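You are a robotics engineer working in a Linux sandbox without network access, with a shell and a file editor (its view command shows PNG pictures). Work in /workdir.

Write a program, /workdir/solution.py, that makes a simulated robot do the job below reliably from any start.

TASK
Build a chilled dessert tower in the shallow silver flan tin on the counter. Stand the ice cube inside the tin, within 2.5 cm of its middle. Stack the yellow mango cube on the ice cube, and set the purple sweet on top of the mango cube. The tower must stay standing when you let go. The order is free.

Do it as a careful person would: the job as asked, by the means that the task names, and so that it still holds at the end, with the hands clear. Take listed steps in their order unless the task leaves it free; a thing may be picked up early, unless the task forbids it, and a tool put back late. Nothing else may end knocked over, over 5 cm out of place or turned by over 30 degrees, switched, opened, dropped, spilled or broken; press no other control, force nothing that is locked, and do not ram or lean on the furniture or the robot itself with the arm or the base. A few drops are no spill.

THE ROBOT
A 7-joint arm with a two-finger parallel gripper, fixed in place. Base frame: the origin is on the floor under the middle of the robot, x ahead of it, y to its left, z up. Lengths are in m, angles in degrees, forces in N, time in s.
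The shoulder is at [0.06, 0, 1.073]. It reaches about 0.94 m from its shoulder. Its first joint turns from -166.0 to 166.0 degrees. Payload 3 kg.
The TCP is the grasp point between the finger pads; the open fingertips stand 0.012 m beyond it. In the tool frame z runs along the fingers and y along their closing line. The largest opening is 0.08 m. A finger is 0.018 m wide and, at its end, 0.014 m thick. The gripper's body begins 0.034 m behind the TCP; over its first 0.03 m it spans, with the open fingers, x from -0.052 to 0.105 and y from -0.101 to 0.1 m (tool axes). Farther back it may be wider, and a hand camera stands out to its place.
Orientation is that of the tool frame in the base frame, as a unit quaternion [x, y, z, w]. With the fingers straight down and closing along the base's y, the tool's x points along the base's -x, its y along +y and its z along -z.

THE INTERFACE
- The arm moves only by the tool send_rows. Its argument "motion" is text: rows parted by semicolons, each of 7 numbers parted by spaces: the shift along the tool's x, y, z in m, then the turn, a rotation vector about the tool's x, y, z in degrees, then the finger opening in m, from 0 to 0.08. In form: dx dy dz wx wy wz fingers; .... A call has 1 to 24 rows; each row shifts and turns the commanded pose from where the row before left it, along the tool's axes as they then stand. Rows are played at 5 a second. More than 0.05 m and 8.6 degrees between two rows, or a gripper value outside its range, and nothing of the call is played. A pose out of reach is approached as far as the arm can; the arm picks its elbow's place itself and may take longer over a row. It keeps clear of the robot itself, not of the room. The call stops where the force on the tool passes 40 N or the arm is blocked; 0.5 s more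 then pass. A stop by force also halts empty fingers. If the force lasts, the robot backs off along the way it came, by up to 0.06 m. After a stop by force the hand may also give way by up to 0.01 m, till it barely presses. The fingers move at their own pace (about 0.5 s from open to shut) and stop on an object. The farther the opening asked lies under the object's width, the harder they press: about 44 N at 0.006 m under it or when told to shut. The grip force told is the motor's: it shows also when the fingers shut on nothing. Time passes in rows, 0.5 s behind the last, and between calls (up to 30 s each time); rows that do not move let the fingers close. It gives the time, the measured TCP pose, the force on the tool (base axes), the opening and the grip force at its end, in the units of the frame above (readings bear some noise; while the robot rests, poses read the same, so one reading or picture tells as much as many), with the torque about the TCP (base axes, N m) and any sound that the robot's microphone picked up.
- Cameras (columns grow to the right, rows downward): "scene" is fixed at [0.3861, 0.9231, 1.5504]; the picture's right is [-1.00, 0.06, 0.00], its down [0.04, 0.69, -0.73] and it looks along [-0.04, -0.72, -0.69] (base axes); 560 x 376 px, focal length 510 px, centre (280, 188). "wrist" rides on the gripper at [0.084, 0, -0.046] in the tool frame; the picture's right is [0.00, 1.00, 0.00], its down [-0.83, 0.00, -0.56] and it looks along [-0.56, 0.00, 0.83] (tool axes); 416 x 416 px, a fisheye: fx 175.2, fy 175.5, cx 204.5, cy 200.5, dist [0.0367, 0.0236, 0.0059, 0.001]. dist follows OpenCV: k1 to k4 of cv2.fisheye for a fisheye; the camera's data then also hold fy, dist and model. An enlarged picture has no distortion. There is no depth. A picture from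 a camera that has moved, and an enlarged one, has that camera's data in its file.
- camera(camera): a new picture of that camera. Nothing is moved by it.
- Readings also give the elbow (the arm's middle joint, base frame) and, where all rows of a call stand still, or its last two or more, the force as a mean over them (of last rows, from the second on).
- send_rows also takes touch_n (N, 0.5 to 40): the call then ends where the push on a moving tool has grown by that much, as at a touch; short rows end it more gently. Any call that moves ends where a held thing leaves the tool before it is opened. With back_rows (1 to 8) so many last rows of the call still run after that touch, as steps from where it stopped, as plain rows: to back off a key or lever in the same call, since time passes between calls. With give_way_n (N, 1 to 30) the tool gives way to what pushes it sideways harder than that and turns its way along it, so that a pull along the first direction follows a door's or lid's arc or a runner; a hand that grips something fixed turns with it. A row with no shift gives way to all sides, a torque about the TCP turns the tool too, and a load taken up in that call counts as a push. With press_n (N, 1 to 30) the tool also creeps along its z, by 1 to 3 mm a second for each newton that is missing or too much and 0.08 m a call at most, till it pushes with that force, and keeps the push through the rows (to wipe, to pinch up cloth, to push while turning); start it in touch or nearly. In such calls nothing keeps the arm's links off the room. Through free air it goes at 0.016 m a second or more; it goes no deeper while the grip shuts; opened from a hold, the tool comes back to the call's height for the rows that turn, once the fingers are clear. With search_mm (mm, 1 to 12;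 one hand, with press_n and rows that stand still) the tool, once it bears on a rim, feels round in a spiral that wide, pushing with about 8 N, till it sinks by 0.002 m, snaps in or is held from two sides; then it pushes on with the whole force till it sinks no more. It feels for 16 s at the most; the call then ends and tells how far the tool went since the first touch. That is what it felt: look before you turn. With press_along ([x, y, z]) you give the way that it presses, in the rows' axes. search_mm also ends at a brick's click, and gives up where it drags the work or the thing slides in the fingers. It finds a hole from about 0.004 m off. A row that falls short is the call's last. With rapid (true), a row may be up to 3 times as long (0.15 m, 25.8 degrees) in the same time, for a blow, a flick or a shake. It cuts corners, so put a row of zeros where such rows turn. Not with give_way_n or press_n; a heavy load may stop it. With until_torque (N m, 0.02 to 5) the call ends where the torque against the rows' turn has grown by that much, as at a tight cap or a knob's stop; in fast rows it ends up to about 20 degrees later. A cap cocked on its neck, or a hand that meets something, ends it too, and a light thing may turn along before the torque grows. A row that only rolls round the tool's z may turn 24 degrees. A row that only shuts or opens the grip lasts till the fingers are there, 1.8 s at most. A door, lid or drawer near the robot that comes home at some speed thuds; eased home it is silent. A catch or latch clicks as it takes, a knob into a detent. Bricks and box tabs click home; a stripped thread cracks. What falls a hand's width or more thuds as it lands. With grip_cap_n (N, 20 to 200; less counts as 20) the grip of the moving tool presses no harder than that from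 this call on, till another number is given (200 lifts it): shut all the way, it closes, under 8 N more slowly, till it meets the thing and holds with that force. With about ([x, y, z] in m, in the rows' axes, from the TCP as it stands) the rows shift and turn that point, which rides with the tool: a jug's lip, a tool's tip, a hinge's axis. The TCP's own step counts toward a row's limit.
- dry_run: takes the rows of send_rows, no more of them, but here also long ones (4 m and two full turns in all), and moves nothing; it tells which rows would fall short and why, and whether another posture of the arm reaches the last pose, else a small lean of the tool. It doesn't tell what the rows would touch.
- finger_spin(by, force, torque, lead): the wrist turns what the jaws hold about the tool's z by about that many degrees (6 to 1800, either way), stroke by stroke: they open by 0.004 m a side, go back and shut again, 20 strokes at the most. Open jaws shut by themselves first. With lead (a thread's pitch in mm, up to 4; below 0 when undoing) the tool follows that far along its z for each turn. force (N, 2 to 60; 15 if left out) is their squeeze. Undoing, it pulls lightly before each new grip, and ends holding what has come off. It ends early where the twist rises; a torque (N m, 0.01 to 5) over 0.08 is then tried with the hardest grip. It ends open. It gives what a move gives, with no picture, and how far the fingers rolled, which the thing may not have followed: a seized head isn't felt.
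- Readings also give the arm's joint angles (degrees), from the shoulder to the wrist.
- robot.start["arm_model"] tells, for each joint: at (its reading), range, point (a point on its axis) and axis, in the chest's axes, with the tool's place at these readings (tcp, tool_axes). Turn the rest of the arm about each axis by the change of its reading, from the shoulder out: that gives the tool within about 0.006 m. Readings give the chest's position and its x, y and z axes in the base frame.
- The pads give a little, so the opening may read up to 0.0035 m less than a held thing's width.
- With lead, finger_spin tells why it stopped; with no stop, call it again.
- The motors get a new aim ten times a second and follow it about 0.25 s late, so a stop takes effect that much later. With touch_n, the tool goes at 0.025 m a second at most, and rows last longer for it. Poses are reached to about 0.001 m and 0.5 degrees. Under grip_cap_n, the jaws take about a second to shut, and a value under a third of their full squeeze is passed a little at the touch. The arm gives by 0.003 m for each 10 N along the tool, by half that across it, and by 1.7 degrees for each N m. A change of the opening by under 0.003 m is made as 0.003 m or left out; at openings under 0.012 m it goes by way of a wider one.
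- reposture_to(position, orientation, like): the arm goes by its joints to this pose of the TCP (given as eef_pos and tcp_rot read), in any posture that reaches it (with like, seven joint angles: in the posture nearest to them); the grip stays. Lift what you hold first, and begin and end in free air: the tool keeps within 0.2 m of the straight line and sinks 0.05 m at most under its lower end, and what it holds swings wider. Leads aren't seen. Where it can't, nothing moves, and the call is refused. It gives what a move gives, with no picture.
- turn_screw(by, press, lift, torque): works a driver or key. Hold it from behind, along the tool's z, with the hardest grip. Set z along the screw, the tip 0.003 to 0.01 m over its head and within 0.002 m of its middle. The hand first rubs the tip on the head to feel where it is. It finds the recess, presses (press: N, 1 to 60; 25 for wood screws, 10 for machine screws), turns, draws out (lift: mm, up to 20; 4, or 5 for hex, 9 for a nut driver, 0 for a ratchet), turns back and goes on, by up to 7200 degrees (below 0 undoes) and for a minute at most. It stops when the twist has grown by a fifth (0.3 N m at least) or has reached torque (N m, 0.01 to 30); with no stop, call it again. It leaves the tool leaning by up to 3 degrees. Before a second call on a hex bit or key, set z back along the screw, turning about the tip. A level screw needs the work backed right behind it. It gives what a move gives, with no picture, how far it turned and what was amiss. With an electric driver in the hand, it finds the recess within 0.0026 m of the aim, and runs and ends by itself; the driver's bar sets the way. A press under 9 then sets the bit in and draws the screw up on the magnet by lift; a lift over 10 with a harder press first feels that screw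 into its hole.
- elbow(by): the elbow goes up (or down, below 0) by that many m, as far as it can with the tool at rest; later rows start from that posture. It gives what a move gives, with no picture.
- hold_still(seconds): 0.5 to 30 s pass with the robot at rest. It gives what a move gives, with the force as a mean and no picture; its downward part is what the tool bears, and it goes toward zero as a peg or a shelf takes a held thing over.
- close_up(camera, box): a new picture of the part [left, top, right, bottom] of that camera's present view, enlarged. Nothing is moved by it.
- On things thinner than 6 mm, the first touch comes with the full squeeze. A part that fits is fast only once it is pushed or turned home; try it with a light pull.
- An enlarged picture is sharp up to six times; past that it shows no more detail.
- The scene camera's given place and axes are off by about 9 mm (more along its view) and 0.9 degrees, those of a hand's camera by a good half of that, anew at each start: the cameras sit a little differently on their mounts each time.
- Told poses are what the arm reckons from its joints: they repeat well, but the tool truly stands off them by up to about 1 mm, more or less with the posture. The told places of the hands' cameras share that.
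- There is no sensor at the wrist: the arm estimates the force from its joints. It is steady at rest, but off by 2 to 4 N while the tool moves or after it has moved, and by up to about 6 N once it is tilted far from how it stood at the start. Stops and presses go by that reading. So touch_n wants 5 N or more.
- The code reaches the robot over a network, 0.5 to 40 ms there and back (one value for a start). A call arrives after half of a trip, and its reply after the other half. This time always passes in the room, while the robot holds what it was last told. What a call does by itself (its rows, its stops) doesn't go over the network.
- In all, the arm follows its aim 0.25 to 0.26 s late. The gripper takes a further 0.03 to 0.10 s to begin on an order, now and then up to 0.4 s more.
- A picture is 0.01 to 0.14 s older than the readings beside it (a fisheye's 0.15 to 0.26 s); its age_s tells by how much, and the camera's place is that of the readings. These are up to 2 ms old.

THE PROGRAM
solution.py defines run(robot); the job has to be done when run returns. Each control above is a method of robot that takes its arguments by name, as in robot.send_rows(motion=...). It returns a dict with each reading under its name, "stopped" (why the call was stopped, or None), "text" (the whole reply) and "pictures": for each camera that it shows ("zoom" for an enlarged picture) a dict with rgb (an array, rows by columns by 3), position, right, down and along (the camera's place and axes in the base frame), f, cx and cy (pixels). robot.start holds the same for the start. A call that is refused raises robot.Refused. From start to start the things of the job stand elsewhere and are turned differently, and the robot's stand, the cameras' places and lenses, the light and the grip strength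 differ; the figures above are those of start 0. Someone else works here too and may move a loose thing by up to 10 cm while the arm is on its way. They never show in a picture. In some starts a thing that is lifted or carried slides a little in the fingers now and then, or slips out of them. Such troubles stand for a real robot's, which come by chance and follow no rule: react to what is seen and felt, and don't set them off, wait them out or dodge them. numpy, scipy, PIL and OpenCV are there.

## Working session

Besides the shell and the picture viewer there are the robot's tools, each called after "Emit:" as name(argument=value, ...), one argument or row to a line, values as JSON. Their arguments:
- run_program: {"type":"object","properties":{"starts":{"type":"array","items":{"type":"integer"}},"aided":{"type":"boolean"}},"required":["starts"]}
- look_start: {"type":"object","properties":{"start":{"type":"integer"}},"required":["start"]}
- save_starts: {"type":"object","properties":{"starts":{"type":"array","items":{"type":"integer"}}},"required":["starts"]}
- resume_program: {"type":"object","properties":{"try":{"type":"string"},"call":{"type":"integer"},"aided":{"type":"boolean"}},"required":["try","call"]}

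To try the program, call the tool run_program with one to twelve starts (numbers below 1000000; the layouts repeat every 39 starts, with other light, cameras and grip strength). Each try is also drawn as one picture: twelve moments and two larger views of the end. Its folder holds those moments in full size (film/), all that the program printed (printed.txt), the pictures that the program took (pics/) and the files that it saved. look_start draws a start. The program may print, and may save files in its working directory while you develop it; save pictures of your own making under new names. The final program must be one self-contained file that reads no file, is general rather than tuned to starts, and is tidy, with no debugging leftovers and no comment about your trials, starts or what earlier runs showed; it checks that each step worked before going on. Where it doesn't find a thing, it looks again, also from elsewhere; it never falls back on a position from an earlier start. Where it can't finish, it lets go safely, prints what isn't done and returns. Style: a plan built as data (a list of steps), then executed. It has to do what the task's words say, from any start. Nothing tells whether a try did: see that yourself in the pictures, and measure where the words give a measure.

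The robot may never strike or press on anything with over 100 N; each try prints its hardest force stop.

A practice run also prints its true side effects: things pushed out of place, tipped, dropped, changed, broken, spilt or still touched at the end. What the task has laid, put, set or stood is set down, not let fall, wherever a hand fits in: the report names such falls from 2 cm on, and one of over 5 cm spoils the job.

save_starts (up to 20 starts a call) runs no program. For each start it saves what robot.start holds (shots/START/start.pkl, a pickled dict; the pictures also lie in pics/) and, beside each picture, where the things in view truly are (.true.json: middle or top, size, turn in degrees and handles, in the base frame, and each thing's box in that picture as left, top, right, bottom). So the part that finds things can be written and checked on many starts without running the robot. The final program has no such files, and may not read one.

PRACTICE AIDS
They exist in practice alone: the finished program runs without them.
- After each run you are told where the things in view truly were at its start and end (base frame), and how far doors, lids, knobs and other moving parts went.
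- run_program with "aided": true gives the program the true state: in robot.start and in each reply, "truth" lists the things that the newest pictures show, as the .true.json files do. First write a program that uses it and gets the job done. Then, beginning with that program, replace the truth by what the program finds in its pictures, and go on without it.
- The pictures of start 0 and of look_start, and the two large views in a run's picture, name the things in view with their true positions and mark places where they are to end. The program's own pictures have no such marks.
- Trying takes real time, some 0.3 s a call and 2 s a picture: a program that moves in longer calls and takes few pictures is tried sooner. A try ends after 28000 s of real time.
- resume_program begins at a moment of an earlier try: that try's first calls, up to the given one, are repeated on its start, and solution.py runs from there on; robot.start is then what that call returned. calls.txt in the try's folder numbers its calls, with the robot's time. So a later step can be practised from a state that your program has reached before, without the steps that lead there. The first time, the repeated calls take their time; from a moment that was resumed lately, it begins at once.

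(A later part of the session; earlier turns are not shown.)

```bash
cd /workdir; ls; ls dev runs; wc -l dev/p*.py; cat dev/build.sh
```

```text
dev
pics
runs
shots
solution.py
start0
dev:
a.png
aid_main.py
aim.py
b.png
build.sh
calls.py
layouts.pkl
lib.py
mounts0.pkl
mounts1.pkl
ov.py
ov0.png
ov1.png
ov2.png
ov3.png
ow.png
p1_motion.py
p1_motion_old.py
p2_vision.py
p2_vision_old.py
p3_eyes.py
p4_job.py
p9_debug.py
pick.py
sc0.pkl
sc1.pkl
sheet.py
st.py
t1.py
t2.py
t3.py
t4.py
t5.py
t5s.py
t6.py
t7.py
t8.py
t9.py
t_plan.py
truth.py

runs:
003_start0
004_start0
005_start0
005_start13
005_start37
006_start1
006_start10
006_start12
006_start2
006_start20
006_start28
006_start3
006_start31
006_start4
006_start5
006_start6
006_start8
007_start46
007_start48
007_start49
007_start50
007_start53
007_start54
007_start55
007_start56
007_start57
007_start58
007_start60
007_start70
008_start0
008_start13
008_start37
  389 dev/p1_motion.py
  329 dev/p1_motion_old.py
  216 dev/p2_vision.py
  172 dev/p2_vision_old.py
  196 dev/p3_eyes.py
  259 dev/p4_job.py
   44 dev/p9_debug.py
   13 dev/pick.py
 1618 total
cd /workdir; cat dev/p1_motion.py dev/p2_vision.py dev/p3_eyes.py dev/p4_job.py "$@" > solution.py; python -c "import solution"; rm -rf __pycache__; wc -l solution.py
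```

```bash
cd /workdir; cat dev/p1_motion.py
```

```text
"""Build a tower of ice cube, mango cube and sweet in the flan tin."""
from contextlib import suppress
from dataclasses import dataclass, replace
from functools import cache
from itertools import permutations, product

import cv2
import numpy as np
from scipy.optimize import least_squares
from scipy.spatial.transform import Rotation

# The room and the things (m, degrees).
COUNTER, HOB = 0.900, 0.908
TIN_RIM = np.array([0.0604, 0.0416])
TIN_MOUTH = np.array([0.0576, 0.0386])
TIN_FLOOR = np.array([0.0474, 0.0326])
TIN_HEIGHT, TIN_BASE = 0.036, 0.004
SIZES = {
    "tin": (0.122, 0.080, 0.036),
    "ice": (0.030, 0.030, 0.026),
    "mango": (0.028, 0.024, 0.020),
    "sweet": (0.034, 0.020, 0.013),
    "lime": (0.030, 0.030, 0.026),
}
SWEET_LENGTH = 0.052

# The arm and the hand.
SHOULDER = np.array([0.06, 0.0, 1.073])
UPPER_ARM, FOREARM, FOREARM_BEND = 0.3266, 0.3928, np.radians(12.1)
WRIST_OFFSET, WRIST_TO_TCP = 0.088, 0.207
MAX_STRETCH = 0.7165
ROLL_RANGE = (-203.0, 110.0)
FINGERTIP, FINGER_HALF_WIDTH, FULL_OPENING = 0.012, 0.009, 0.08
TRAVEL_HEIGHT = 1.0
UP = np.array([0.0, 0.0, 1.0])


class Trouble(Exception):
    """A step did not work out as planned."""


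def unit(v):
    return v / np.maximum(np.linalg.norm(v, axis=-1, keepdims=True), 1e-9)


def direction(angle):
    return np.array([np.cos(np.radians(angle)), np.sin(np.radians(angle)), 0.0])


def bearing(point):
    return np.degrees(np.arctan2(point[1] - SHOULDER[1], point[0] - SHOULDER[0]))


def wrap(angle, period=360.0):
    return (angle + period / 2) % period - period / 2


def apart(first, second):
    """The level distance between two points."""
    return float(np.linalg.norm((first - second)[:2]))


def turned(yaw):
    return np.column_stack([direction(yaw), direction(yaw + 90), UP])


# ------------------------------------------------------------------ the arm

@dataclass(frozen=True)
class Pose:
    """A tool pose with a level closing line.

    The camera's side of the hand faces `heading`; `lean` raises that side and
    swings the fingers toward it, which lengthens the arm's reach.
    """
    point: np.ndarray
    heading: float
    lean: float = 0.0

    @property
    def axes(self):
        ahead = direction(self.heading)
        c, s = np.cos(np.radians(self.lean)), np.sin(np.radians(self.lean))
        return np.column_stack([c * ahead + s * UP, direction(self.heading - 90), s * ahead - c * UP])

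    def shifted(self, by):
        return replace(self, point=self.point + by)

    def at_height(self, z):
        return self.shifted((z - self.point[2]) * UP)

    def wrist(self):
        """The shoulder-to-wrist distance and the last joint's angle, elbow up."""
        x, y, z = self.axes.T
        flange = self.point - WRIST_TO_TCP * z - SHOULDER
        forearm = unit(flange)
        for _ in range(3):
            offset = unit(forearm - (forearm @ z) * z)
            wrist = flange - WRIST_OFFSET * offset
            span = np.linalg.norm(wrist)
            cosine = (span ** 2 + FOREARM ** 2 - UPPER_ARM ** 2) / (2 * span * FOREARM)
            slope = np.arcsin(wrist[2] / span) - np.arccos(min(cosine, 1.0)) - FOREARM_BEND
            forearm = unit(wrist * [1, 1, 0]) * np.cos(slope) + UP * np.sin(slope)
        roll = np.degrees(np.arctan2(offset @ y, -offset @ x))
        return span, wrap(roll + 45) - 45

    def drawn_in(self):
        """This pose, pulled toward the shoulder as far as the reach demands."""
        pose = self
        for _ in range(3):
            pose = pose.shifted(-max(pose.wrist()[0] - MAX_STRETCH, 0) * direction(bearing(pose.point)))
        return pose

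    def unwound(self):
        """This pose with the heading that the last joint gets to within its range."""
        middle = bearing(self.point) - 135
        return replace(self, heading=middle + wrap(self.heading - middle))


def path(start, goals, step):
    """Poses along straight lines from the start through the goals, a row apart."""
    poses = [start]
    for goal in goals:
        start, goal = poses[-1], goal.unwound()
        turn = np.hypot(goal.heading - start.heading, goal.lean - start.lean)
        count = int(np.ceil(max(np.linalg.norm(goal.point - start.point) / step, turn / 7.0, 0.1)))
        poses += [Pose(start.point + s * (goal.point - start.point),
                       start.heading + s * (goal.heading - start.heading),
                       start.lean + s * (goal.lean - start.lean)).drawn_in()
                  for s in np.arange(1, count + 1) / count]
    return poses[1:]


class Arm:
    """Moves the tool along straight lines and keeps the newest readings."""

    def __init__(self, robot):
        self.robot = robot
        self.reading = robot.start
        self.aim = self.point, self.axes
        self.opening = FULL_OPENING

    @property
    def point(self):
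        return np.array(self.reading["eef_pos"])

    @property
    def axes(self):
        return Rotation.from_quat(self.reading["tcp_rot"]).as_matrix()

    @property
    def pose(self):
        x, y, _ = self.axes.T
        return Pose(self.point, np.degrees(np.arctan2(y[1], y[0])) + 90, np.degrees(np.arcsin(x[2]))).unwound()

    @property
    def width(self):
        return self.reading["gripper_width"]

    def follow(self, poses, **options):
        """Play one row for each pose; return why the arm stopped early, or None."""
        for first in range(0, len(poses), 24):
            (point, axes), rows = self.aim, []
            for pose in poses[first:first + 24]:
                turn = Rotation.from_matrix(axes.T @ pose.axes).as_rotvec(degrees=True)
                rows.append([*(axes.T @ (pose.point - point)), *turn, self.opening])
                point, axes = pose.point, pose.axes
            motion = ";".join(" ".join(f"{value:.5f}" for value in row) for row in rows)
            self.reading = self.robot.send_rows(motion=motion, **options)
            stopped = self.reading["stopped"] or ("out of reach" in self.reading["text"] and "out of reach")
            self.aim = (self.point, self.axes) if stopped else (point, axes)
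            if stopped:
                return stopped
        return None

    def go(self, poses):
        """Pass the poses in free air and come to rest exactly at the last one."""
        for _ in range(2):
            stopped = self.follow(poses + poses[-1:])
            if stopped:
                raise Trouble(f"a move was stopped: {stopped}")
            self.aim = self.point, self.axes
            error = np.linalg.norm(self.point - poses[-1].point)
            if error < 0.0008:
                return
            poses = path(self.pose, poses[-1:], 0.01)
        if error > 0.004:
            raise Trouble("the arm fell short of a pose")

    def move(self, *goals, step=0.025):
        self.go(path(self.pose, goals, step))

    def travel(self, goal):
        """Go to the goal with an empty hand, well above everything on the counter."""
        here = self.pose
        self.move(here.at_height(max(TRAVEL_HEIGHT, here.point[2])),
                  goal.at_height(max(TRAVEL_HEIGHT, goal.point[2])), goal)

    def feel(self, goal, step):
        """Go down slowly toward the goal; tell whether something was touched, and leave it unpressed."""
        if self.follow(path(self.pose, [goal], step), touch_n=6):
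            return True
        touched = self.point[2] > goal.point[2] + 0.002
        if touched:
            self.follow([self.pose])
        return touched

    def grip(self, opening):
        self.opening = opening
        self.reading = self.robot.send_rows(motion=";".join([f"0 0 0 0 0 0 {opening:.4f}"] * 2))


# ------------------------------------------------------------------ the things

@dataclass(frozen=True)
class Thing:
    """A thing that rests on one of its faces; `size` is along its own level axes and up."""
    name: str
    centre: np.ndarray
    yaw: float
    size: tuple
    score: float = 0.0

    @property
    def foot(self):
        return self.centre[2] - self.size[2] / 2

    @property
    def top(self):
        return self.centre[2] + self.size[2] / 2

    @property
    def seat(self):
        """The height at which something put on or in this thing rests."""
        return self.foot + TIN_BASE if self.name == "tin" else self.top

    def on(self, level):
        return replace(self, centre=self.centre + (level - self.foot) * UP)

    def spans(self, point):
        """Whether the point lies over this thing's top, or over the tin's mouth."""
        local = ((point - self.centre) @ turned(self.yaw))[:2]
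        if self.name == "tin":
            return np.linalg.norm(local / TIN_MOUTH) < 1
        return bool((np.abs(local) < np.array(self.size[:2]) / 2).all())

    def bears(self, other):
        return abs(other.foot - self.seat) < 0.005 and self.spans(other.centre)

    def distance(self, points):
        """How far each point lies from this thing (below 0: inside it)."""
        local = (points - self.centre) @ turned(self.yaw)
        above = points[:, 2] - self.top
        if self.name == "tin":
            rise = np.clip((points[:, 2:] - self.seat) / (TIN_HEIGHT - TIN_BASE), 0, 1)
            inner = ellipse_distance(local[:, :2], TIN_FLOOR + rise * (TIN_MOUTH - TIN_FLOOR))
            aside = np.maximum(-inner, ellipse_distance(local[:, :2], TIN_RIM))
        else:
            half = np.array([SWEET_LENGTH if self.name == "sweet" else self.size[0], self.size[1]]) / 2
            beyond = np.abs(local[:, :2]) - half
            aside = np.linalg.norm(np.maximum(beyond, 0), axis=1) + np.minimum(beyond.max(axis=1), 0)
        return np.where((aside > 0) & (above > 0), np.hypot(aside, above), np.maximum(aside, above))


def ellipse_distance(points, half):
    radius = np.maximum(np.linalg.norm(points / half, axis=-1), 1e-6)
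    return (radius - 1) * radius / np.maximum(np.linalg.norm(points / half ** 2, axis=-1), 1e-6)


# ------------------------------------------------------------------ choosing a grasp

@cache
def hand_points(opening):
    """Points on the fingers and on the underside of the hand, in the tool frame."""
    fingers = [(x, side * (opening / 2 + part * thickness), z)
               for z, thickness in ((0.012, 0.014), (0.004, 0.015), (-0.004, 0.017), (-0.012, 0.021),
                                    (-0.020, 0.025), (-0.028, 0.027))
               for x in (-0.01, 0.0, 0.01) for side in (-1, 1) for part in (0.0, 0.5, 1.0)]
    body = product(np.linspace(-0.052, 0.105, 24), np.linspace(-0.1, 0.1, 15), [-0.034])
    return np.array(fingers + list(body))


def clearance(pose, opening, obstacles):
    points = pose.point + hand_points(opening) @ pose.axes.T
    gaps = [thing.distance(points).min() for thing in obstacles]
    return min(gaps + [points[108:, 2].min() - COUNTER - 0.004])


def crowding(gap):
    """The cost of passing this close to something."""
    return (max(0.008 - gap, 0) / 0.002) ** 2


@dataclass(frozen=True)
class Grasp:
    """A hold on a thing as it rests: the tool's pose, the thing's width and the opening on the way down."""
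    thing: Thing
    pose: Pose
    width: float
    opening: float

    @property
    def rise(self):
        """The TCP's height over the thing's foot."""
        return self.pose.point[2] - self.thing.foot

    @property
    def lead(self):
        """How far the thing's centre lies from the TCP toward the camera's side."""
        return (self.thing.centre - self.pose.point) @ direction(self.pose.heading)

    def following(self, thing):
        """The same hold on the thing at a slightly different place."""
        point = self.pose.point + thing.centre - self.thing.centre
        heading = self.pose.heading + wrap(thing.yaw - self.pose.heading, 90)
        return replace(self, thing=thing, pose=replace(self.pose, point=point, heading=heading))

    def held_at(self, pose):
        """The thing as it is held with the tool at this pose."""
        centre = pose.point + self.lead * direction(pose.heading)
        yaw = self.thing.yaw + pose.heading - self.pose.heading
        return replace(self.thing, centre=centre, yaw=yaw).on(pose.point[2] - self.rise)


LEANS = (0, 8, 14, 19, 23, 27, 30, 33, 36, 39)
TIP_HEIGHTS = {"ice": (0.009, 0.014), "mango": (0.004, 0.008), "sweet": (0.002,)}
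RELEASE_GAP = 0.007


def tcp_height(tip, lean):
    """The TCP's height when the fingers' lowest corner is at `tip`."""
    return tip + FINGERTIP * np.cos(np.radians(lean)) + FINGER_HALF_WIDTH * np.sin(np.radians(lean))


def strain(pose):
    """The cost of working this near the limits of the arm; infinite beyond them."""
    span, roll = pose.wrist()
    spare_roll = min(roll - ROLL_RANGE[0], ROLL_RANGE[1] - roll)
    spare_span = MAX_STRETCH - max(span, pose.at_height(TRAVEL_HEIGHT - 0.02).wrist()[0] - 0.002)
    if spare_roll < 0 or spare_span < 0:
        return np.inf
    return max(0.005 - spare_span, 0) / 0.001 + max(10 - spare_roll, 0) / 10


def cheapest(options):
    return min(options, key=lambda option: option[0], default=(np.inf, None))


def grasps(thing, obstacles, lean, tip, heading_now):
    """Ways to take the thing by two opposite faces, each with its cost."""
    point = np.array([*thing.centre[:2], tcp_height(thing.foot + tip, lean)])
    for quarter in range(0, 4, 2 if thing.name == "sweet" else 1):
        pose = Pose(point, thing.yaw + 90 * quarter, lean).unwound()
        effort, width = strain(pose) + abs(pose.heading - heading_now) / 200, thing.size[1 - quarter % 2]
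        if np.isfinite(effort):
            for gap, cost in ((0.012, 0.0), (0.007, 1.5)):
                cost += effort + crowding(clearance(pose, width + gap, obstacles))
                yield cost, Grasp(thing, pose, width, width + gap)


def places(grasp, support, others, heading_now):
    """Tool poses that set the held thing on the support, each with its cost."""
    obstacles = [other for other in others if other.name == "tin" or other.name != support.name]
    shifts = (0.0, 0.004, 0.008) if support.name == "tin" else (0.0,)
    for turn, shift in product(range(0, 360, 10), shifts):
        heading = support.yaw + turn
        point = support.centre - shift * direction(bearing(support.centre)) - grasp.lead * direction(heading)
        pose = Pose(point, heading, grasp.pose.lean).at_height(support.seat + grasp.rise).unwound()
        cost = strain(pose) + shift / 0.003 + abs(wrap(turn, 90)) / 20 + abs(pose.heading - heading_now) / 200
        if np.isfinite(cost):
            yield cost + crowding(clearance(pose, grasp.width + RELEASE_GAP, obstacles)), pose


def choose_grasp(thing, support, others, heading_now):
    """The least cramped and least leaning hold with which the thing can be taken and set on the support."""
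    obstacles = [other for other in others if other.name == "tin" or not other.bears(thing)]
    least, best = np.inf, None
    for lean, (rank, tip) in product(LEANS, enumerate(TIP_HEIGHTS[thing.name])):
        base = lean / 8 + 2 * rank
        if base >= least:
            continue
        cost, grasp = cheapest(grasps(thing, obstacles, lean, tip, heading_now))
        if base + cost < least:
            cost += base + cheapest(places(grasp, support, others, grasp.pose.heading))[0]
            if cost < least:
                least, best = cost, grasp
    if best is None:
        raise Trouble(f"the {thing.name} or the {support.name} is out of reach")
    return best
```

```bash
cd /workdir; cat dev/p2_vision.py
```

```text
# ------------------------------------------------------------------ matching outlines in pictures

# A thing's tint is the smaller of two weighted sums of red, green and blue.
TINTS = {
    "mango": ((0.0, 1.0, -1.0), (3.0, -2.5, -0.5)),
    "sweet": ((0.15, -1.0, 0.85), (3.0, -3.0, 0.0)),
    "lime": ((0.0, 1.0, -1.0), (-2.5, 2.5, 0.0)),
}
BEVELS = {"ice": 0.0042, "mango": 0.0043, "sweet": 0.005, "lime": 0.012}
WRAPPER_END = (0.010, 0.0178, 0.0026)


def tint(name, rgb):
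    return np.maximum((rgb @ np.float32(TINTS[name]).T).min(axis=-1), 0)


class Picture:
    """A picture with its camera; `mount` is a shift and a turn that correct the camera's data."""

    def __init__(self, data, mount=np.zeros(6)):
        self.data = data
        self.rgb = data["rgb"].astype(np.float32)
        self.told = np.array(data["position"]), np.column_stack([data["right"], data["down"], data["along"]])
        self.eye, self.axes = mounted(*self.told, mount)
        self.fields = {}

    def project(self, points):
        data = self.data
        x, y, z = np.moveaxis(((points - self.eye) @ self.axes).astype(np.float32), -1, 0)
        if "dist" in data:
            aside = np.hypot(x, y) + 1e-9
            angle = np.arctan2(aside, z)
            scale = angle * np.polyval([*data["dist"][::-1], 1.0], angle * angle) / aside
        else:
            scale = 1 / np.maximum(z, 1e-3)
        pixels = [x * scale * data["f"] + data["cx"], y * scale * data.get("fy", data["f"]) + data["cy"]]
        return np.stack(pixels, axis=-1).astype(np.float32) - 0.5

    def shows(self, points):
        """Which of the points lie in the picture, short of its margin and of the hand."""
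        pixels, limit = self.project(points), np.array(self.rgb.shape[1::-1]) - 8
        rays = unit(points - self.eye) @ self.axes
        clear = (rays[..., 2] > 0.5) & (rays[..., 1] < 0.55 * rays[..., 2]) if "dist" in self.data else rays[..., 2] > 0
        return clear & (pixels > 8).all(axis=-1) & (pixels < limit).all(axis=-1)

    def scale(self, point):
        """Pixels to the metre at this point."""
        across = 0.001 * unit(np.cross(point - self.eye, self.axes[:, :2].T))
        return float(np.linalg.norm(self.project(point + across) - self.project(point), axis=1).mean()) / 0.001

    def colour(self, point):
        """The name of the thing whose tint prevails around the point, if any."""
        pixels = self.project(grid(point, 0.008, 0.002))
        rgb = cv2.remap(self.rgb, pixels[None], None, cv2.INTER_LINEAR)[0]
        strengths = {name: np.median(tint(name, rgb) / (rgb.max(axis=1) + 20)) for name in TINTS}
        return max(strengths, key=strengths.get) if max(strengths.values()) > 0.35 else None

    def edges(self, name, blur):
        """For a coloured thing, unit gradients of its tint; else edge directions with doubled angles."""
        key = name in TINTS and name, blur
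        if key not in self.fields:
            image = tint(name, self.rgb)[..., None] if name in TINTS else self.rgb
            image = cv2.GaussianBlur(image, (0, 0), blur).reshape(image.shape)
            down, right = np.gradient(image * 2.5 * blur, axis=(0, 1))
            strength = np.sqrt((right ** 2 + down ** 2).mean(axis=2))
            peak = cv2.dilate(strength, np.ones((2 * int(2 * blur) + 1,) * 2, np.uint8))
            if name in TINTS:
                field = np.dstack([right, down]) / (peak + 12)[..., None]
            else:
                field = np.dstack([(right ** 2 - down ** 2).mean(axis=2), (2 * right * down).mean(axis=2)])
                field /= (peak ** 2 + 5 ** 2)[..., None]
            self.fields[key] = field.astype(np.float32)
        return self.fields[key]

    def match(self, name, size, centres, axes, blur):
        """How well the thing's outline lies on edges of the picture (1 at best), for many poses."""
        eyes = np.einsum("nij,ni->nj", axes, self.eye - centres).astype(np.float32)
        points, tangents, weights = outline(name, size, eyes, 2 if len(centres) > 500 else 6)
        back = axes.transpose(0, 2, 1)
        pixels = self.project(centres[:, None] + points @ back)
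        run = self.project(centres[:, None] + (points + 0.001 * tangents) @ back) - pixels
        length = np.hypot(run[..., 0], run[..., 1]) + 1e-6
        across, down = -run[..., 1] / length, run[..., 0] / length
        if name not in TINTS:
            across, down = across ** 2 - down ** 2, 2 * across * down
        found = cv2.remap(self.edges(name, blur), pixels, None, cv2.INTER_LINEAR)
        weights = weights * length
        return (weights * (found[..., 0] * across + found[..., 1] * down)).sum(axis=1) / (weights.sum(axis=1) + 1e-9)


def mounted(eye, axes, mount):
    return eye + axes @ mount[:3], axes @ Rotation.from_rotvec(mount[3:]).as_matrix()


@cache
def box_edges(size, bevel, middle, count):
    """Samples along a bevelled box's edges: core point, both faces' normals, tangent and length."""
    half, basis = np.array(size) / 2 - bevel, np.eye(3)
    rows = [(middle + (2 * (i + 0.5) / count - 1) * half[k] * basis[k]
             + a * half[k - 2] * basis[k - 2] + b * half[k - 1] * basis[k - 1],
             a * basis[k - 2], b * basis[k - 1], a * b * basis[k], np.full(3, half[k] / count))
            for k in range(3) for a in (-1, 1) for b in (-1, 1) for i in range(count)]
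    return np.array(rows, np.float32).transpose(1, 0, 2)


def box_outline(size, bevel, middle, eyes, count):
    """Points, clockwise tangents and weights along the silhouette of a bevelled box."""
    cores, first, second, tangents, lengths = box_edges(size, bevel, middle, count)
    to_first = eyes @ first.T - (cores * first).sum(axis=1)
    to_second = eyes @ second.T - (cores * second).sum(axis=1)
    share = bevel / (np.hypot(to_first, to_second) + 1e-9)
    points = cores + (share * np.abs(to_second))[..., None] * first + (share * np.abs(to_first))[..., None] * second
    return points, -np.sign(to_first)[..., None] * tangents, (to_first * to_second < 0) * lengths[:, 0]


def sweet_outline(size, eyes, count):
    """The silhouettes of the body and of the wrapper's two flat ends, less the edges where they meet."""
    end = WRAPPER_END if size[1] > size[2] else (WRAPPER_END[0], WRAPPER_END[2], WRAPPER_END[1])
    parts = [box_outline(size, BEVELS["sweet"], (0, 0, 0), eyes, count)]
    parts += [box_outline(end, 0.001, (side * (SWEET_LENGTH - end[0]) / 2, 0, 0), eyes, count // 2) for side in (-1, 1)]
    points, tangents, weights = (np.concatenate(pieces, axis=1) for pieces in zip(*parts))
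    return points, tangents, weights * ((tangents[..., 0] != 0) | (np.abs(points[..., 0]) > size[0] / 2 + 0.003))


def tin_outline(eyes, count):
    """Both edges of the tin's flat rim, and the part of its floor's edge that shows."""
    angles = np.linspace(0, 2 * np.pi, 8 * count, endpoint=False)
    circle = np.column_stack([np.cos(angles), np.sin(angles)])
    rings = np.array([np.insert(circle * half, 2, z - TIN_HEIGHT / 2, axis=1) for half, z in
                      ((TIN_RIM, TIN_HEIGHT), (TIN_MOUTH, TIN_HEIGHT), (TIN_FLOOR, TIN_BASE))])
    tangents = (np.roll(rings, -1, axis=1) - np.roll(rings, 1, axis=1)).reshape(-1, 3) / 0.02
    rays = eyes[:, None] - rings[2]
    exits = rings[2] + rays * (TIN_HEIGHT - TIN_BASE) / rays[..., 2:]
    shows = np.linalg.norm(exits[..., :2] / TIN_MOUTH, axis=-1) < 1
    weights = np.concatenate([np.ones(shows.shape), np.full(shows.shape, 0.5), shows], axis=1)
    return np.broadcast_to(rings.reshape(-1, 3), (*weights.shape, 3)), tangents, weights


def outline(name, size, eyes, count):
    """The thing's outline in its own frame, as seen from each of the eyes."""
    if name == "tin":
        return tin_outline(eyes, count)
    if name == "sweet":
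        return sweet_outline(size, eyes, count)
    return box_outline(size, BEVELS[name], (0, 0, 0), eyes, count)


def blur_for(step, scale):
    """The smoothing, in pixels, that suits a search in steps of this many metres."""
    return max(1.0, 2 ** (np.round(2 * np.log2(0.6 * step * scale)) / 2))


def climb(picture, thing, axes, freedoms, step):
    """Refine a pose along the given freedoms (rows: shift and turn); return centre, axes and score."""
    moves = np.array(list(product((0, -1, 1), repeat=len(freedoms)))) @ np.array(freedoms)
    centre, scale = thing.centre, picture.scale(thing.centre)
    while step > 0.00012:
        turns = Rotation.from_rotvec(step * moves[:, 3:] / (0.4 * thing.size[0])).as_matrix()
        for _ in range(4):
            centres, rotations = centre + step * moves[:, :3], turns @ axes
            scores = picture.match(thing.name, thing.size, centres, rotations, blur_for(step, scale))
            best = scores.argmax()
            centre, axes = centres[best], rotations[best]
            if best == 0:
                break
        step /= 2
    return centre, axes, float(scores[best])


def settle(picture, thing, step, loose=False):
    """The thing, moved over its level to where it fits the picture; if loose, also along the line of sight."""
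    freedoms = [(1, 0, 0, 0, 0, 0), (0, 1, 0, 0, 0, 0), (0, 0, 0, 0, 0, 1)]
    if loose:
        freedoms.append((*(thing.centre - picture.eye) / thing.size[0], 0, 0, 0))
    centre, axes, score = climb(picture, thing, turned(thing.yaw), freedoms, step)
    return replace(thing, centre=centre, yaw=np.degrees(np.arctan2(axes[1, 0], axes[0, 0])), score=score)


def polish(picture, thing, loose=False):
    """The thing at the very best fit in its close neighbourhood."""
    spots = grid(thing.centre, 0.004, 0.0004)
    axes = np.broadcast_to(turned(thing.yaw), (len(spots), 3, 3))
    scores = picture.match(thing.name, thing.size, spots, axes, blur_for(0.0004, picture.scale(thing.centre)))
    return settle(picture, replace(thing, centre=spots[scores.argmax()]), 0.0005, loose)


def grid(middle, reach, step):
    ticks = step * np.arange(-(reach // step), reach // step + 1)
    offsets = np.stack(np.meshgrid(ticks, ticks, [0.0]), axis=-1).reshape(-1, 3)
    return middle + offsets[np.linalg.norm(offsets, axis=1) <= reach]


def search(picture, name, size, spots, step, count, loose=False):
    """The best separate matches for the thing with its centre near one of the spots, best first."""
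    spots = spots[picture.shows(spots)]
    if not len(spots):
        return []
    period = 90 if size[0] == size[1] else 180
    yaws = np.linspace(0, period, int(np.ceil(np.radians(period) * 0.35 * size[0] / step)), endpoint=False)
    blur = blur_for(step, picture.scale(np.median(spots, axis=0)))
    batches = np.array_split(spots, 1 + len(spots) // 4000)
    scores = np.array([np.concatenate([
        picture.match(name, size, batch, np.broadcast_to(turned(yaw), (len(batch), 3, 3)), blur)
        for batch in batches]) for yaw in yaws])
    best, found = scores.max(axis=0), []
    while len(found) < count and best.max() > 0:
        at = best.argmax()
        found.append(settle(picture, Thing(name, spots[at], yaws[scores[:, at].argmax()], size), step / 2, loose))
        best[np.linalg.norm(spots - spots[at], axis=1) < 1.5 * step + 0.15 * size[0]] = 0
    return sorted(found, key=score_of, reverse=True)


def score_of(thing):
    return thing.score
```

```bash
cd /workdir; cat dev/p3_eyes.py
```

```text
# ------------------------------------------------------------------ keeping track of the things

NAMES = ("tin", "sweet", "mango", "lime", "ice")
NEEDED = ("tin", "ice", "mango", "sweet")
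SURE = {"tin": 0.34, "ice": 0.52, "mango": 0.4, "sweet": 0.36, "lime": 0.35}
MOUNT_DOUBT = np.array([0.004, 0.004, 0.007, 0.007, 0.007, 0.007])


@dataclass(frozen=True)
class Sighting:
    """A thing's centre in the hand camera's frame, with the camera's told pose and the centre's known height."""
    eye: np.ndarray
    axes: np.ndarray
    seen: np.ndarray
    height: float

    def centre(self, mount):
        eye, axes = mounted(self.eye, self.axes, mount)
        return at_level(eye, axes @ self.seen, self.height)


def at_level(eye, ray, height):
    return eye + ray * (height - eye[2]) / ray[2]


def calibrate(tracks):
    """The hand camera's mount that brings together the sightings in each track of one resting thing."""
    index, eyes, axes, seen = (np.array(column) for column in zip(*(
        (number, one.eye, one.axes, one.seen) for number, track in enumerate(tracks) for one in track)))
    centres = np.array([track[0].centre(np.zeros(6)) for track in tracks])
    ranges = np.linalg.norm(seen, axis=1, keepdims=True)

    def misfit(values):
        mount, points = values[:6], centres + np.insert(values[6:].reshape(-1, 2), 2, 0, axis=1)
        true_eyes, true_axes = mounted(eyes, axes, mount)
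        expected = np.einsum("ni,nij->nj", points[index] - true_eyes, true_axes)
        aside = (unit(expected) - unit(seen)) * ranges / 0.0005
        along = (np.linalg.norm(expected, axis=1, keepdims=True) / ranges - 1) / 0.012
        return np.concatenate([aside.ravel(), along.ravel(), mount / MOUNT_DOUBT])

    values = np.zeros(6 + 2 * len(tracks))
    for loss in ("soft_l1", "cauchy"):
        values = least_squares(misfit, values, loss=loss, f_scale=1.5, x_scale=0.001, max_nfev=60).x
    return values[:6]


def within_reach(points):
    """Which of the points lie in the arm's working ring, not behind the robot."""
    radius = np.linalg.norm((points - SHOULDER)[:, :2], axis=1)
    return (radius > 0.28) & (radius < 1.02) & (points[:, 0] - SHOULDER[0] > -0.5 * radius)


def coarse_step(name):
    return 0.008 if name == "tin" else 0.005


class Eyes:
    """Finds the things in pictures and remembers where they rest."""

    def __init__(self, robot):
        self.robot = robot
        self.mount = np.zeros(6)
        self.calibrated = False
        self.things = {}
        self.tracks = []
        self.track_of = {}
        self.tumbled = set()

    def others(self, name):
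        return [thing for thing in self.things.values() if thing.name != name]

    def covered(self, name):
        return name != "tin" and name in self.things and any(map(self.things[name].bears, self.others(name)))

    def assume(self, thing):
        """Remember a thing at a new place; what stands in the tin goes along with it."""
        old = self.things.get(thing.name)
        if old and thing.name == "tin" and apart(old.centre, thing.centre) > 0.008:
            turn = wrap(thing.yaw - old.yaw, 180)
            for other in self.others("tin"):
                if old.spans(other.centre) and other.foot > old.foot + 0.002:
                    centre = thing.centre + turned(turn) @ (other.centre - old.centre)
                    self.assume(replace(other, centre=centre, yaw=other.yaw + turn))
        self.things[thing.name] = thing
        self.track_of.pop(thing.name, None)

    def forget(self, name):
        self.things.pop(name, None)
        self.track_of.pop(name, None)

    def hints(self, names):
        """Rough places of those of the named things that the scene camera shows."""
        picture = Picture(self.robot.camera(camera="scene")["pictures"]["scene"])
        found = [thing for name in names for thing in self.candidates(picture, name, SHOULDER, 1.0)[:1]
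                 if thing.score > SURE[name] + 0.06 * (name not in TINTS)]
        anchors = list(self.things.values()) or sorted(found, key=lambda thing: thing.name not in TINTS)[:1]
        return {thing.name: thing.centre for thing in found
                if any(apart(thing.centre, anchor.centre) < 0.5 for anchor in anchors)}

    def wide(self):
        return Picture(self.robot.camera(camera="wrist")["pictures"]["wrist"], self.mount)

    def close_up(self, wide, point, reach):
        pixel, half = wide.project(point), max(reach * wide.scale(point), 35)
        if half > 105:
            return wide
        box = np.clip([pixel - half, pixel + half], 0, wide.rgb.shape[1::-1])
        reply = self.robot.close_up(camera="wrist", box=[int(value) for value in box.ravel()])
        return Picture(reply["pictures"]["zoom"], self.mount)

    def sizes(self, name):
        """The ways in which the thing may stand."""
        if name not in self.tumbled:
            return [self.things[name].size if name in self.things else SIZES[name]]
        return sorted({size for size in permutations(SIZES[name])
                       if size[0] >= size[1] and (name != "sweet" or size[0] == SIZES[name][0])})

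    def candidates(self, picture, name, middle, reach):
        """Where the thing may be, on the counter around `middle` or on another thing; best first."""
        step, found = coarse_step(name), []
        for size in self.sizes(name):
            spots = [grid(np.array([*middle[:2], COUNTER]), reach, step)]
            if name in self.tumbled:
                spots += [grid(np.array([*other.centre[:2], other.seat]), 0.012, step) for other in self.others(name)]
            spots = np.concatenate(spots) + size[2] / 2 * UP
            found += search(picture, name, size, spots[within_reach(spots)], step, 5)
        likely = [thing for thing in found if thing.score > 0.7 * SURE[name]
                  and not (name == "ice" and picture.colour(thing.centre))]
        return sorted(likely, key=score_of, reverse=True)

    def rested(self, fit, eye):
        """The fitted thing, moved along the line of sight onto what it stands on; None if nothing is there."""
        def on(level):
            return replace(fit, centre=at_level(eye, fit.centre - eye, level + fit.size[2] / 2))

        distance = np.linalg.norm(fit.centre - eye)
        under = [other for other in self.others(fit.name) if fit.name != "tin" and other.spans(on(other.seat).centre)]
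        levels = [other.seat for other in under]
        if all(other.name != "tin" for other in under):
            levels += [COUNTER, HOB] if self.calibrated and distance < 0.2 else [COUNTER]
        level = min(levels, key=lambda z: abs(z - fit.foot) + 0.003 * (z == HOB))
        return on(level) if abs(level - fit.foot) < (0.05 if self.calibrated else 0.1) * distance else None

    def measure(self, wide, guess):
        """Fit the thing near the guess in an enlarged picture and remember it; tell whether it is there."""
        name, step = guess.name, coarse_step(guess.name) / 2
        doubt = 0.012 if self.calibrated else 0.025
        picture = self.close_up(wide, guess.centre, (0.07 if name == "tin" else 0.03) + doubt)
        fits = [polish(picture, polish(picture, fit, loose), True)
                for size in self.sizes(name) for loose in (False, True)
                for fit in search(picture, name, size, grid(replace(guess, size=size).on(guess.foot).centre, doubt, step),
                                  step, 2, loose)[:1]]
        for fit in sorted(fits, key=score_of, reverse=True):
            thing = self.rested(fit, picture.eye)
            if thing and fit.score > SURE[name] and not (name == "ice" and picture.colour(fit.centre)):
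                self.note(thing, Sighting(*picture.told, (fit.centre - picture.eye) @ picture.axes, thing.centre[2]))
                return True
        return False

    def note(self, thing, sighting):
        old, track = self.things.get(thing.name), self.track_of.get(thing.name)
        limit = 0.006 if self.calibrated else 0.035
        if not track or apart(old.centre, thing.centre) > limit or abs(old.centre[2] - thing.centre[2]) > 0.001:
            track = []
            self.tracks.append(track)
        track.append(sighting)
        self.assume(thing)
        self.track_of[thing.name] = track

    def locate(self, wide, name):
        """Seek the thing where it was last known, then all over the picture; tell whether it was found."""
        last = self.things.get(name)
        if last and wide.shows(last.centre) and self.measure(wide, last):
            return True
        return any(self.measure(wide, guess) for guess in self.candidates(wide, name, wide.eye, 0.45)[:3])

    def glance(self, wide, names):
        """Notice whether any of the named things on the counter has been moved."""
        for old in [self.things[name] for name in names if name in self.things]:
            if old.foot < COUNTER + 0.002 and wide.shows(old.centre):
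                for new in self.candidates(wide, old.name, old.centre, 0.13)[:1]:
                    if new.score > SURE[old.name] + 0.1 and apart(new.centre, old.centre) > 0.006:
                        self.assume(new)

    def look(self, names, also=()):
        """Measure the named things from where the hand is, and glance at others; return the names found."""
        wide = self.wide()
        self.glance(wide, also)
        found = {name for name in names if not self.covered(name) and self.locate(wide, name)}
        if found:
            self.mount = calibrate(self.tracks)
            for name, track in self.track_of.items():
                self.things[name] = replace(self.things[name], centre=track[-1].centre(self.mount))
        return found
```

```bash
cd /workdir; cat dev/p4_job.py; cat dev/p9_debug.py
```

```text
# ------------------------------------------------------------------ doing the job

VIEWS = ((-260, 1.12), (-180, 1.14), (-90, 1.09))
HOVER, STAND_OFF, HEADROOM = 0.07, 0.045, 0.013
TOLERANCES = {"ice": 0.017, "mango": 0.006, "sweet": 0.006}
ATTEMPTS = 8


class Cook:
    """Carries out the steps of the plan; each raises Trouble if its check fails."""

    def __init__(self, robot):
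        self.arm = Arm(robot)
        self.eyes = Eyes(robot)
        self.things = self.eyes.things
        self.grasp = None

    def spots(self, seen):
        """Places to look at: amid the things, then at each missing one, then all along the counter."""
        hints = {**self.eyes.hints([name for name in NEEDED if name not in self.things]),
                 **{name: thing.centre for name, thing in self.things.items()}}
        for view in VIEWS:
            points = list({**hints, **{name: self.things[name].centre for name in seen}}.values())
            if points:
                yield (np.min(points, axis=0) + np.max(points, axis=0)) / 2, view
        for name in NEEDED:
            if name not in seen:
                hint = {**hints, **self.eyes.hints([name])}.get(name)
                yield from ((hint, view) for view in VIEWS if hint is not None and name not in seen)
        yield from product([SHOULDER + 0.55 * direction(angle) for angle in (55, 85, 25)], VIEWS)

    def survey(self):
        """Find everything from several sides, which also shows how the hand camera really sits."""
        eyes, seen = self.eyes, set()
        for number, (spot, (turn, height)) in enumerate(self.spots(seen), 1):
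            outward = max(0.42 - apart(spot, SHOULDER), 0) * direction(bearing(spot))
            self.arm.travel(Pose(spot + outward, bearing(spot) + turn).at_height(height))
            seen |= eyes.look([name for name in NAMES if not (eyes.calibrated and name in seen)])
            seen |= {name for name in ("mango", "ice") if "sweet" in seen and eyes.covered(name)}
            repeats = sum(len(track) - 1 for track in eyes.tracks)
            eyes.calibrated |= number >= len(VIEWS) and repeats >= 4
            if eyes.calibrated and seen >= set(NEEDED):
                return
        for name in set(NEEDED) - seen:
            eyes.forget(name)

    def stands(self, name, support):
        """Whether the thing is known to stand well on its support."""
        if name not in self.things or support not in self.things:
            return False
        thing, base = self.things[name], self.things[support]
        slack = 0.006 if self.eyes.covered(name) else 0.0
        return base.bears(thing) and apart(thing.centre, base.centre) < TOLERANCES[name] + slack

    def stack(self, name, support):
        """Take the thing, set it on the support and see that it stands there."""
        if self.stands(name, support):
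            return
        for needed in (name, support):
            if needed not in self.things:
                raise Hopeless(f"the {needed} is nowhere to be seen")
        if self.eyes.covered(name):
            raise Hopeless(f"something lies on the {name}")
        self.take(self.approach(name, support))
        self.set_down(self.bring(support))
        if not (self.eyes.look([name]) and self.stands(name, support)):
            self.eyes.tumbled.update(TOLERANCES)
            raise Trouble(f"the {name} does not stand well on the {support}")

    def approach(self, name, support):
        """Come down to just over the thing, looking on the way until it lies as expected; return the grasp."""
        arm = self.arm
        for _ in range(5):
            grasp = choose_grasp(self.things[name], self.things[support], self.eyes.others(name), arm.pose.heading)
            arm.opening = FULL_OPENING
            arm.travel(grasp.pose.shifted(HOVER * UP))
            if self.still_fits(grasp):
                grasp = grasp.following(self.things[name])
                arm.opening = grasp.opening
                arm.move(grasp.pose.at_height(tcp_height(grasp.thing.top + 0.01, grasp.pose.lean)))
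                if self.still_fits(grasp):
                    return grasp.following(self.things[name])
                arm.move(arm.pose.shifted(0.04 * UP))
        raise Trouble(f"the {name} does not keep still")

    def still_fits(self, grasp):
        """Look at the thing and its neighbours; tell whether they are as they were when the grasp was chosen."""
        name, before = grasp.thing.name, {**self.things, grasp.thing.name: grasp.thing}
        if not self.eyes.look([name], also=[other for other in NAMES if other != name]):
            raise Trouble(f"the {name} is no longer in view")
        thing = self.things[name]
        turn = wrap(thing.yaw - grasp.thing.yaw, 90 if thing.size[0] == thing.size[1] else 180)
        return (thing.size == grasp.thing.size and abs(turn) < 8
                and all(np.linalg.norm(self.things[key].centre - old.centre) < 0.005 for key, old in before.items()))

    def take(self, grasp):
        """Feel down around the thing, dodging what the fingers land on, and grip it."""
        arm, thing = self.arm, grasp.thing
        ahead, narrow = direction(grasp.pose.heading), grasp.width + 0.005
        for shift, opening in ((0.0, grasp.opening), (0.0, narrow), (0.005, narrow), (-0.005, narrow)):
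            goal = grasp.pose.shifted(shift * ahead)
            if opening != arm.opening:
                arm.grip(opening)
            arm.move(goal.at_height(arm.point[2]), step=0.005)
            if not arm.feel(goal, 0.003):
                break
            stuck = arm.pose
            arm.move(stuck.shifted(0.003 * UP))
        else:
            if stuck.point[2] > tcp_height(thing.top - 0.004, stuck.lean):
                self.eyes.tumbled.add(thing.name)
                raise Trouble(f"the fingers do not get down around the {thing.name}")
            arm.move(stuck.shifted(0.0005 * UP))
        arm.grip(0.0)
        self.grasp = replace(grasp, pose=arm.pose, width=max(grasp.width, arm.width))
        self.eyes.forget(thing.name)
        if abs(arm.width + 0.0015 - grasp.width) > 0.006:
            self.eyes.tumbled.add(thing.name)
            raise Trouble(f"the grip on the {thing.name} has the wrong width")

    def holding(self):
        return self.grasp is not None and self.arm.width > 0.008

    def carry(self, goal):
        """Take the held thing to over the goal, no higher than it takes to clear what is in the way."""
        arm, rise = self.arm, self.grasp.rise
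        low = max(COUNTER + TIN_HEIGHT + HEADROOM + rise, self.grasp.pose.point[2] + HEADROOM)

        def cleared(pose):
            tops = [thing.top + HEADROOM + rise - max(apart(pose.point, thing.centre) - 0.08, 0) / 2
                    for thing in self.things.values()]
            return pose.at_height(max(pose.point[2], *tops))

        start = arm.pose.at_height(low)
        across = [cleared(pose) for pose in path(start, [goal.at_height(low)], 0.02)]
        arm.go(path(arm.pose, [cleared(start)], 0.012) + across)
        self.check_hold()

    def check_hold(self):
        if not self.holding():
            raise Trouble(f"the {self.grasp.thing.name} slipped out")

    def place_on(self, support):
        pose = cheapest(places(self.grasp, self.things[support], list(self.things.values()), self.arm.pose.heading))[1]
        if pose is None:
            raise Trouble(f"the {support} is out of reach with this grasp")
        return pose

    def bring(self, support):
        """Carry the thing to just short of the support and measure that; return the pose that sets it down."""
        also = [] if support == "tin" else ["tin"]
        for _ in range(4):
            expected, place = self.things[support], self.place_on(support)
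            self.carry(place.shifted(-STAND_OFF * direction(place.heading)))
            if not self.eyes.look([support], also):
                self.arm.move(place.shifted(0.13 * UP))
                self.eyes.look(["tin"] if also else [])
                if not self.eyes.look([support]):
                    raise Trouble(f"the {support} is no longer in view")
            elif np.linalg.norm(self.things[support].centre - expected.centre) < 0.012:
                if not all(self.stands(*pair) for pair in pairs_below(support)):
                    raise Trouble(f"the {support} has left its place")
                return self.place_on(support)
        raise Trouble(f"the {support} does not keep still")

    def set_down(self, place):
        """Lower the held thing until it touches, then let go and rise."""
        self.carry(place)
        if self.arm.point[2] > place.point[2] + HEADROOM + 0.002 and self.arm.feel(place.shifted(HEADROOM * UP), 0.004):
            raise Trouble(f"something is in the way of the {self.grasp.thing.name}")
        touched = self.arm.feel(place.shifted(-0.009 * UP), 0.001)
        self.check_hold()
        if not touched:
            raise Trouble(f"nothing bears the {self.grasp.thing.name}")
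        self.release(place.point[2])

    def release(self, height):
        """Open the fingers a little and draw them straight up; `height` is the TCP's as the thing should rest."""
        arm, grasp, self.grasp = self.arm, self.grasp, None
        self.eyes.assume(grasp.held_at(arm.pose.at_height(height)))
        arm.grip(grasp.width + RELEASE_GAP)
        arm.move(arm.pose.shifted(HOVER * UP), step=0.01)
        arm.grip(FULL_OPENING)

    def inspect(self):
        """Draw the hand clear, and see that the whole tower still stands."""
        self.arm.move(self.arm.pose.shifted(0.05 * UP))
        self.arm.robot.hold_still(seconds=2)
        if self.eyes.look(["tin", "sweet"]) != {"tin", "sweet"} or self.undone():
            self.eyes.tumbled.update(TOLERANCES)
            raise Trouble("the tower is not seen standing")

    def undone(self):
        return [step for step in PLAN if step.action == "stack" and not self.stands(*step.things)]

    def withdraw(self):
        """After trouble: put back what is held, and raise the open hand."""
        arm, grasp = self.arm, self.grasp
        if self.holding():
            with suppress(Trouble):
                if apart(arm.point, grasp.pose.point) > 0.003:
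                    self.carry(grasp.pose)
            if arm.point[2] > grasp.pose.point[2] + 0.001:
                arm.feel(arm.pose.at_height(grasp.pose.point[2] - 0.003), 0.002)
        if self.holding():
            self.release(grasp.pose.point[2])
        elif grasp:
            self.grasp = None
            self.eyes.tumbled.update(TOLERANCES)
            self.eyes.assume(grasp.held_at(arm.pose).on(COUNTER))
        arm.move(arm.pose.at_height(max(arm.point[2], TRAVEL_HEIGHT + 0.03)), step=0.012)
        arm.grip(FULL_OPENING)


class Hopeless(Trouble):
    """Trying again would not help."""


@dataclass(frozen=True)
class Step:
    action: str
    things: tuple = ()


PLAN = [
    Step("survey"),
    Step("stack", ("ice", "tin")),
    Step("stack", ("mango", "ice")),
    Step("stack", ("sweet", "mango")),
    Step("inspect"),
]


def pairs_below(name):
    """The (thing, support) pairs of the plan from this thing down to the tin."""
    supports = dict(step.things for step in PLAN if step.action == "stack")
    while name in supports:
        yield name, supports[name]
        name = supports[name]


def run(robot):
    cook = Cook(robot)
    for _ in range(ATTEMPTS):
        try:
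            for step in PLAN:
                getattr(cook, step.action)(*step.things)
            print("Done: the tower stands in the tin.")
            return
        except (Trouble, robot.Refused) as trouble:
            print(f"Trouble: {trouble}.")
            with suppress(Trouble, robot.Refused):
                cook.withdraw()
            if isinstance(trouble, Hopeless):
                break
    undone = [f"the {step.things[0]} on the {step.things[1]}" for step in cook.undone()]
    print("Not done:", "; ".join(undone) or "the last check of the tower")


# ---- dev only
import pickle as _pk, time as _tm, traceback as _tb
_NM={'ice cube':'ice','frozen mango chunk':'mango','milk sweet':'sweet','flan mould':'tin','calamansi':'lime'}
class _Rec:
    def __init__(s,robot): s.r=robot; s.start=robot.start; s.log=[]; s.Refused=robot.Refused; s.truth={}; s.t=0
    def __getattr__(s,n):
        def f(**kw):
            r=getattr(s.r,n)(**kw); s.log.append((n,_TAG[0],kw,r)); s.t=r.get('t',s.t)
            if r.get('stopped'): _dbg('   stop:',r['stopped'])
            for t in r.get('truth',[]) if r.get('pictures') else []:
                if t['name'] in _NM: s.truth[_NM[t['name']]]=t
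            return r
        return f
_TAG=['']; _F=[None]; _R=[None]
def _dbg(*a): print('%6.1f #%d'%(_R[0].t,len(_R[0].log)),*a,file=_F[0],flush=True)
def _fmt(t):
    s=f'{t.name} {np.round(t.centre*1000,1)} yaw {t.yaw:.0f} s{t.score:.2f}'+('' if t.size==SIZES[t.name] else f' size {t.size}')
    tr=_R[0].truth.get(t.name)
    return s+(f" ERR {np.round(1000*(t.centre-tr['centre']),1)}" if tr else '')
def _wrap(cls,n,after=None):
    f=getattr(cls,n)
    def g(self,*a,**k):
        if cls is Cook: _TAG[0]=n+' '+' '.join(x for x in a if isinstance(x,str)); _dbg(_TAG[0])
        r=f(self,*a,**k)
        if after: after(self,r,*a)
        return r
    setattr(cls,n,g)
for _n in('survey','inspect','withdraw','set_down','bring'): _wrap(Cook,_n)
_wrap(Cook,'approach',lambda s,r,*a:_dbg('  grasp',np.round(r.pose.point*1000),'rel %.0f lean %.0f'%(r.pose.heading-bearing(r.pose.point),r.pose.lean),r.width,r.opening))
_wrap(Cook,'take',lambda s,r,*a:_dbg('  width',s.arm.width,'lead %.1f'%(1000*s.grasp.lead),'off',np.round(1000*(s.grasp.pose.point-a[0].pose.point),1)))
_wrap(Arm,'feel',lambda s,r,*a:_dbg('  feel',r,np.round(1000*(s.point-a[0].point),1),s.reading['wrist_force']))
_wrap(Eyes,'rested',lambda s,r,*a:(r is None or a[0].score<SURE[a[0].name]) and _dbg('     rej',_fmt(a[0]),r is None))
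_wrap(Eyes,'measure',lambda s,r,*a:_dbg('   measure',_fmt(s.things[a[1].name]) if r else 'FAILED '+_fmt(a[1])))
_wrap(Eyes,'look',lambda s,r,*a:_dbg('  look',sorted(r),np.round(s.mount[:3]*1000,1),np.round(np.degrees(s.mount[3:]),2),*([_fmt(s.things[n]) for n in r] if len(r)==1 else [])))
_wrap(Eyes,'hints',lambda s,r,*a:_dbg('  hints',{k:np.round(v[:2],2).tolist() for k,v in r.items()}))
_run=run
def run(robot):
    _R[0]=_Rec(robot); _F[0]=open('dbg.txt','w')
    try: _run(_R[0])
    finally:
        print('t',_R[0].t,'calls',len(_R[0].log))
        _pk.dump((robot.start,_R[0].log),open('log.pkl','wb'))
```

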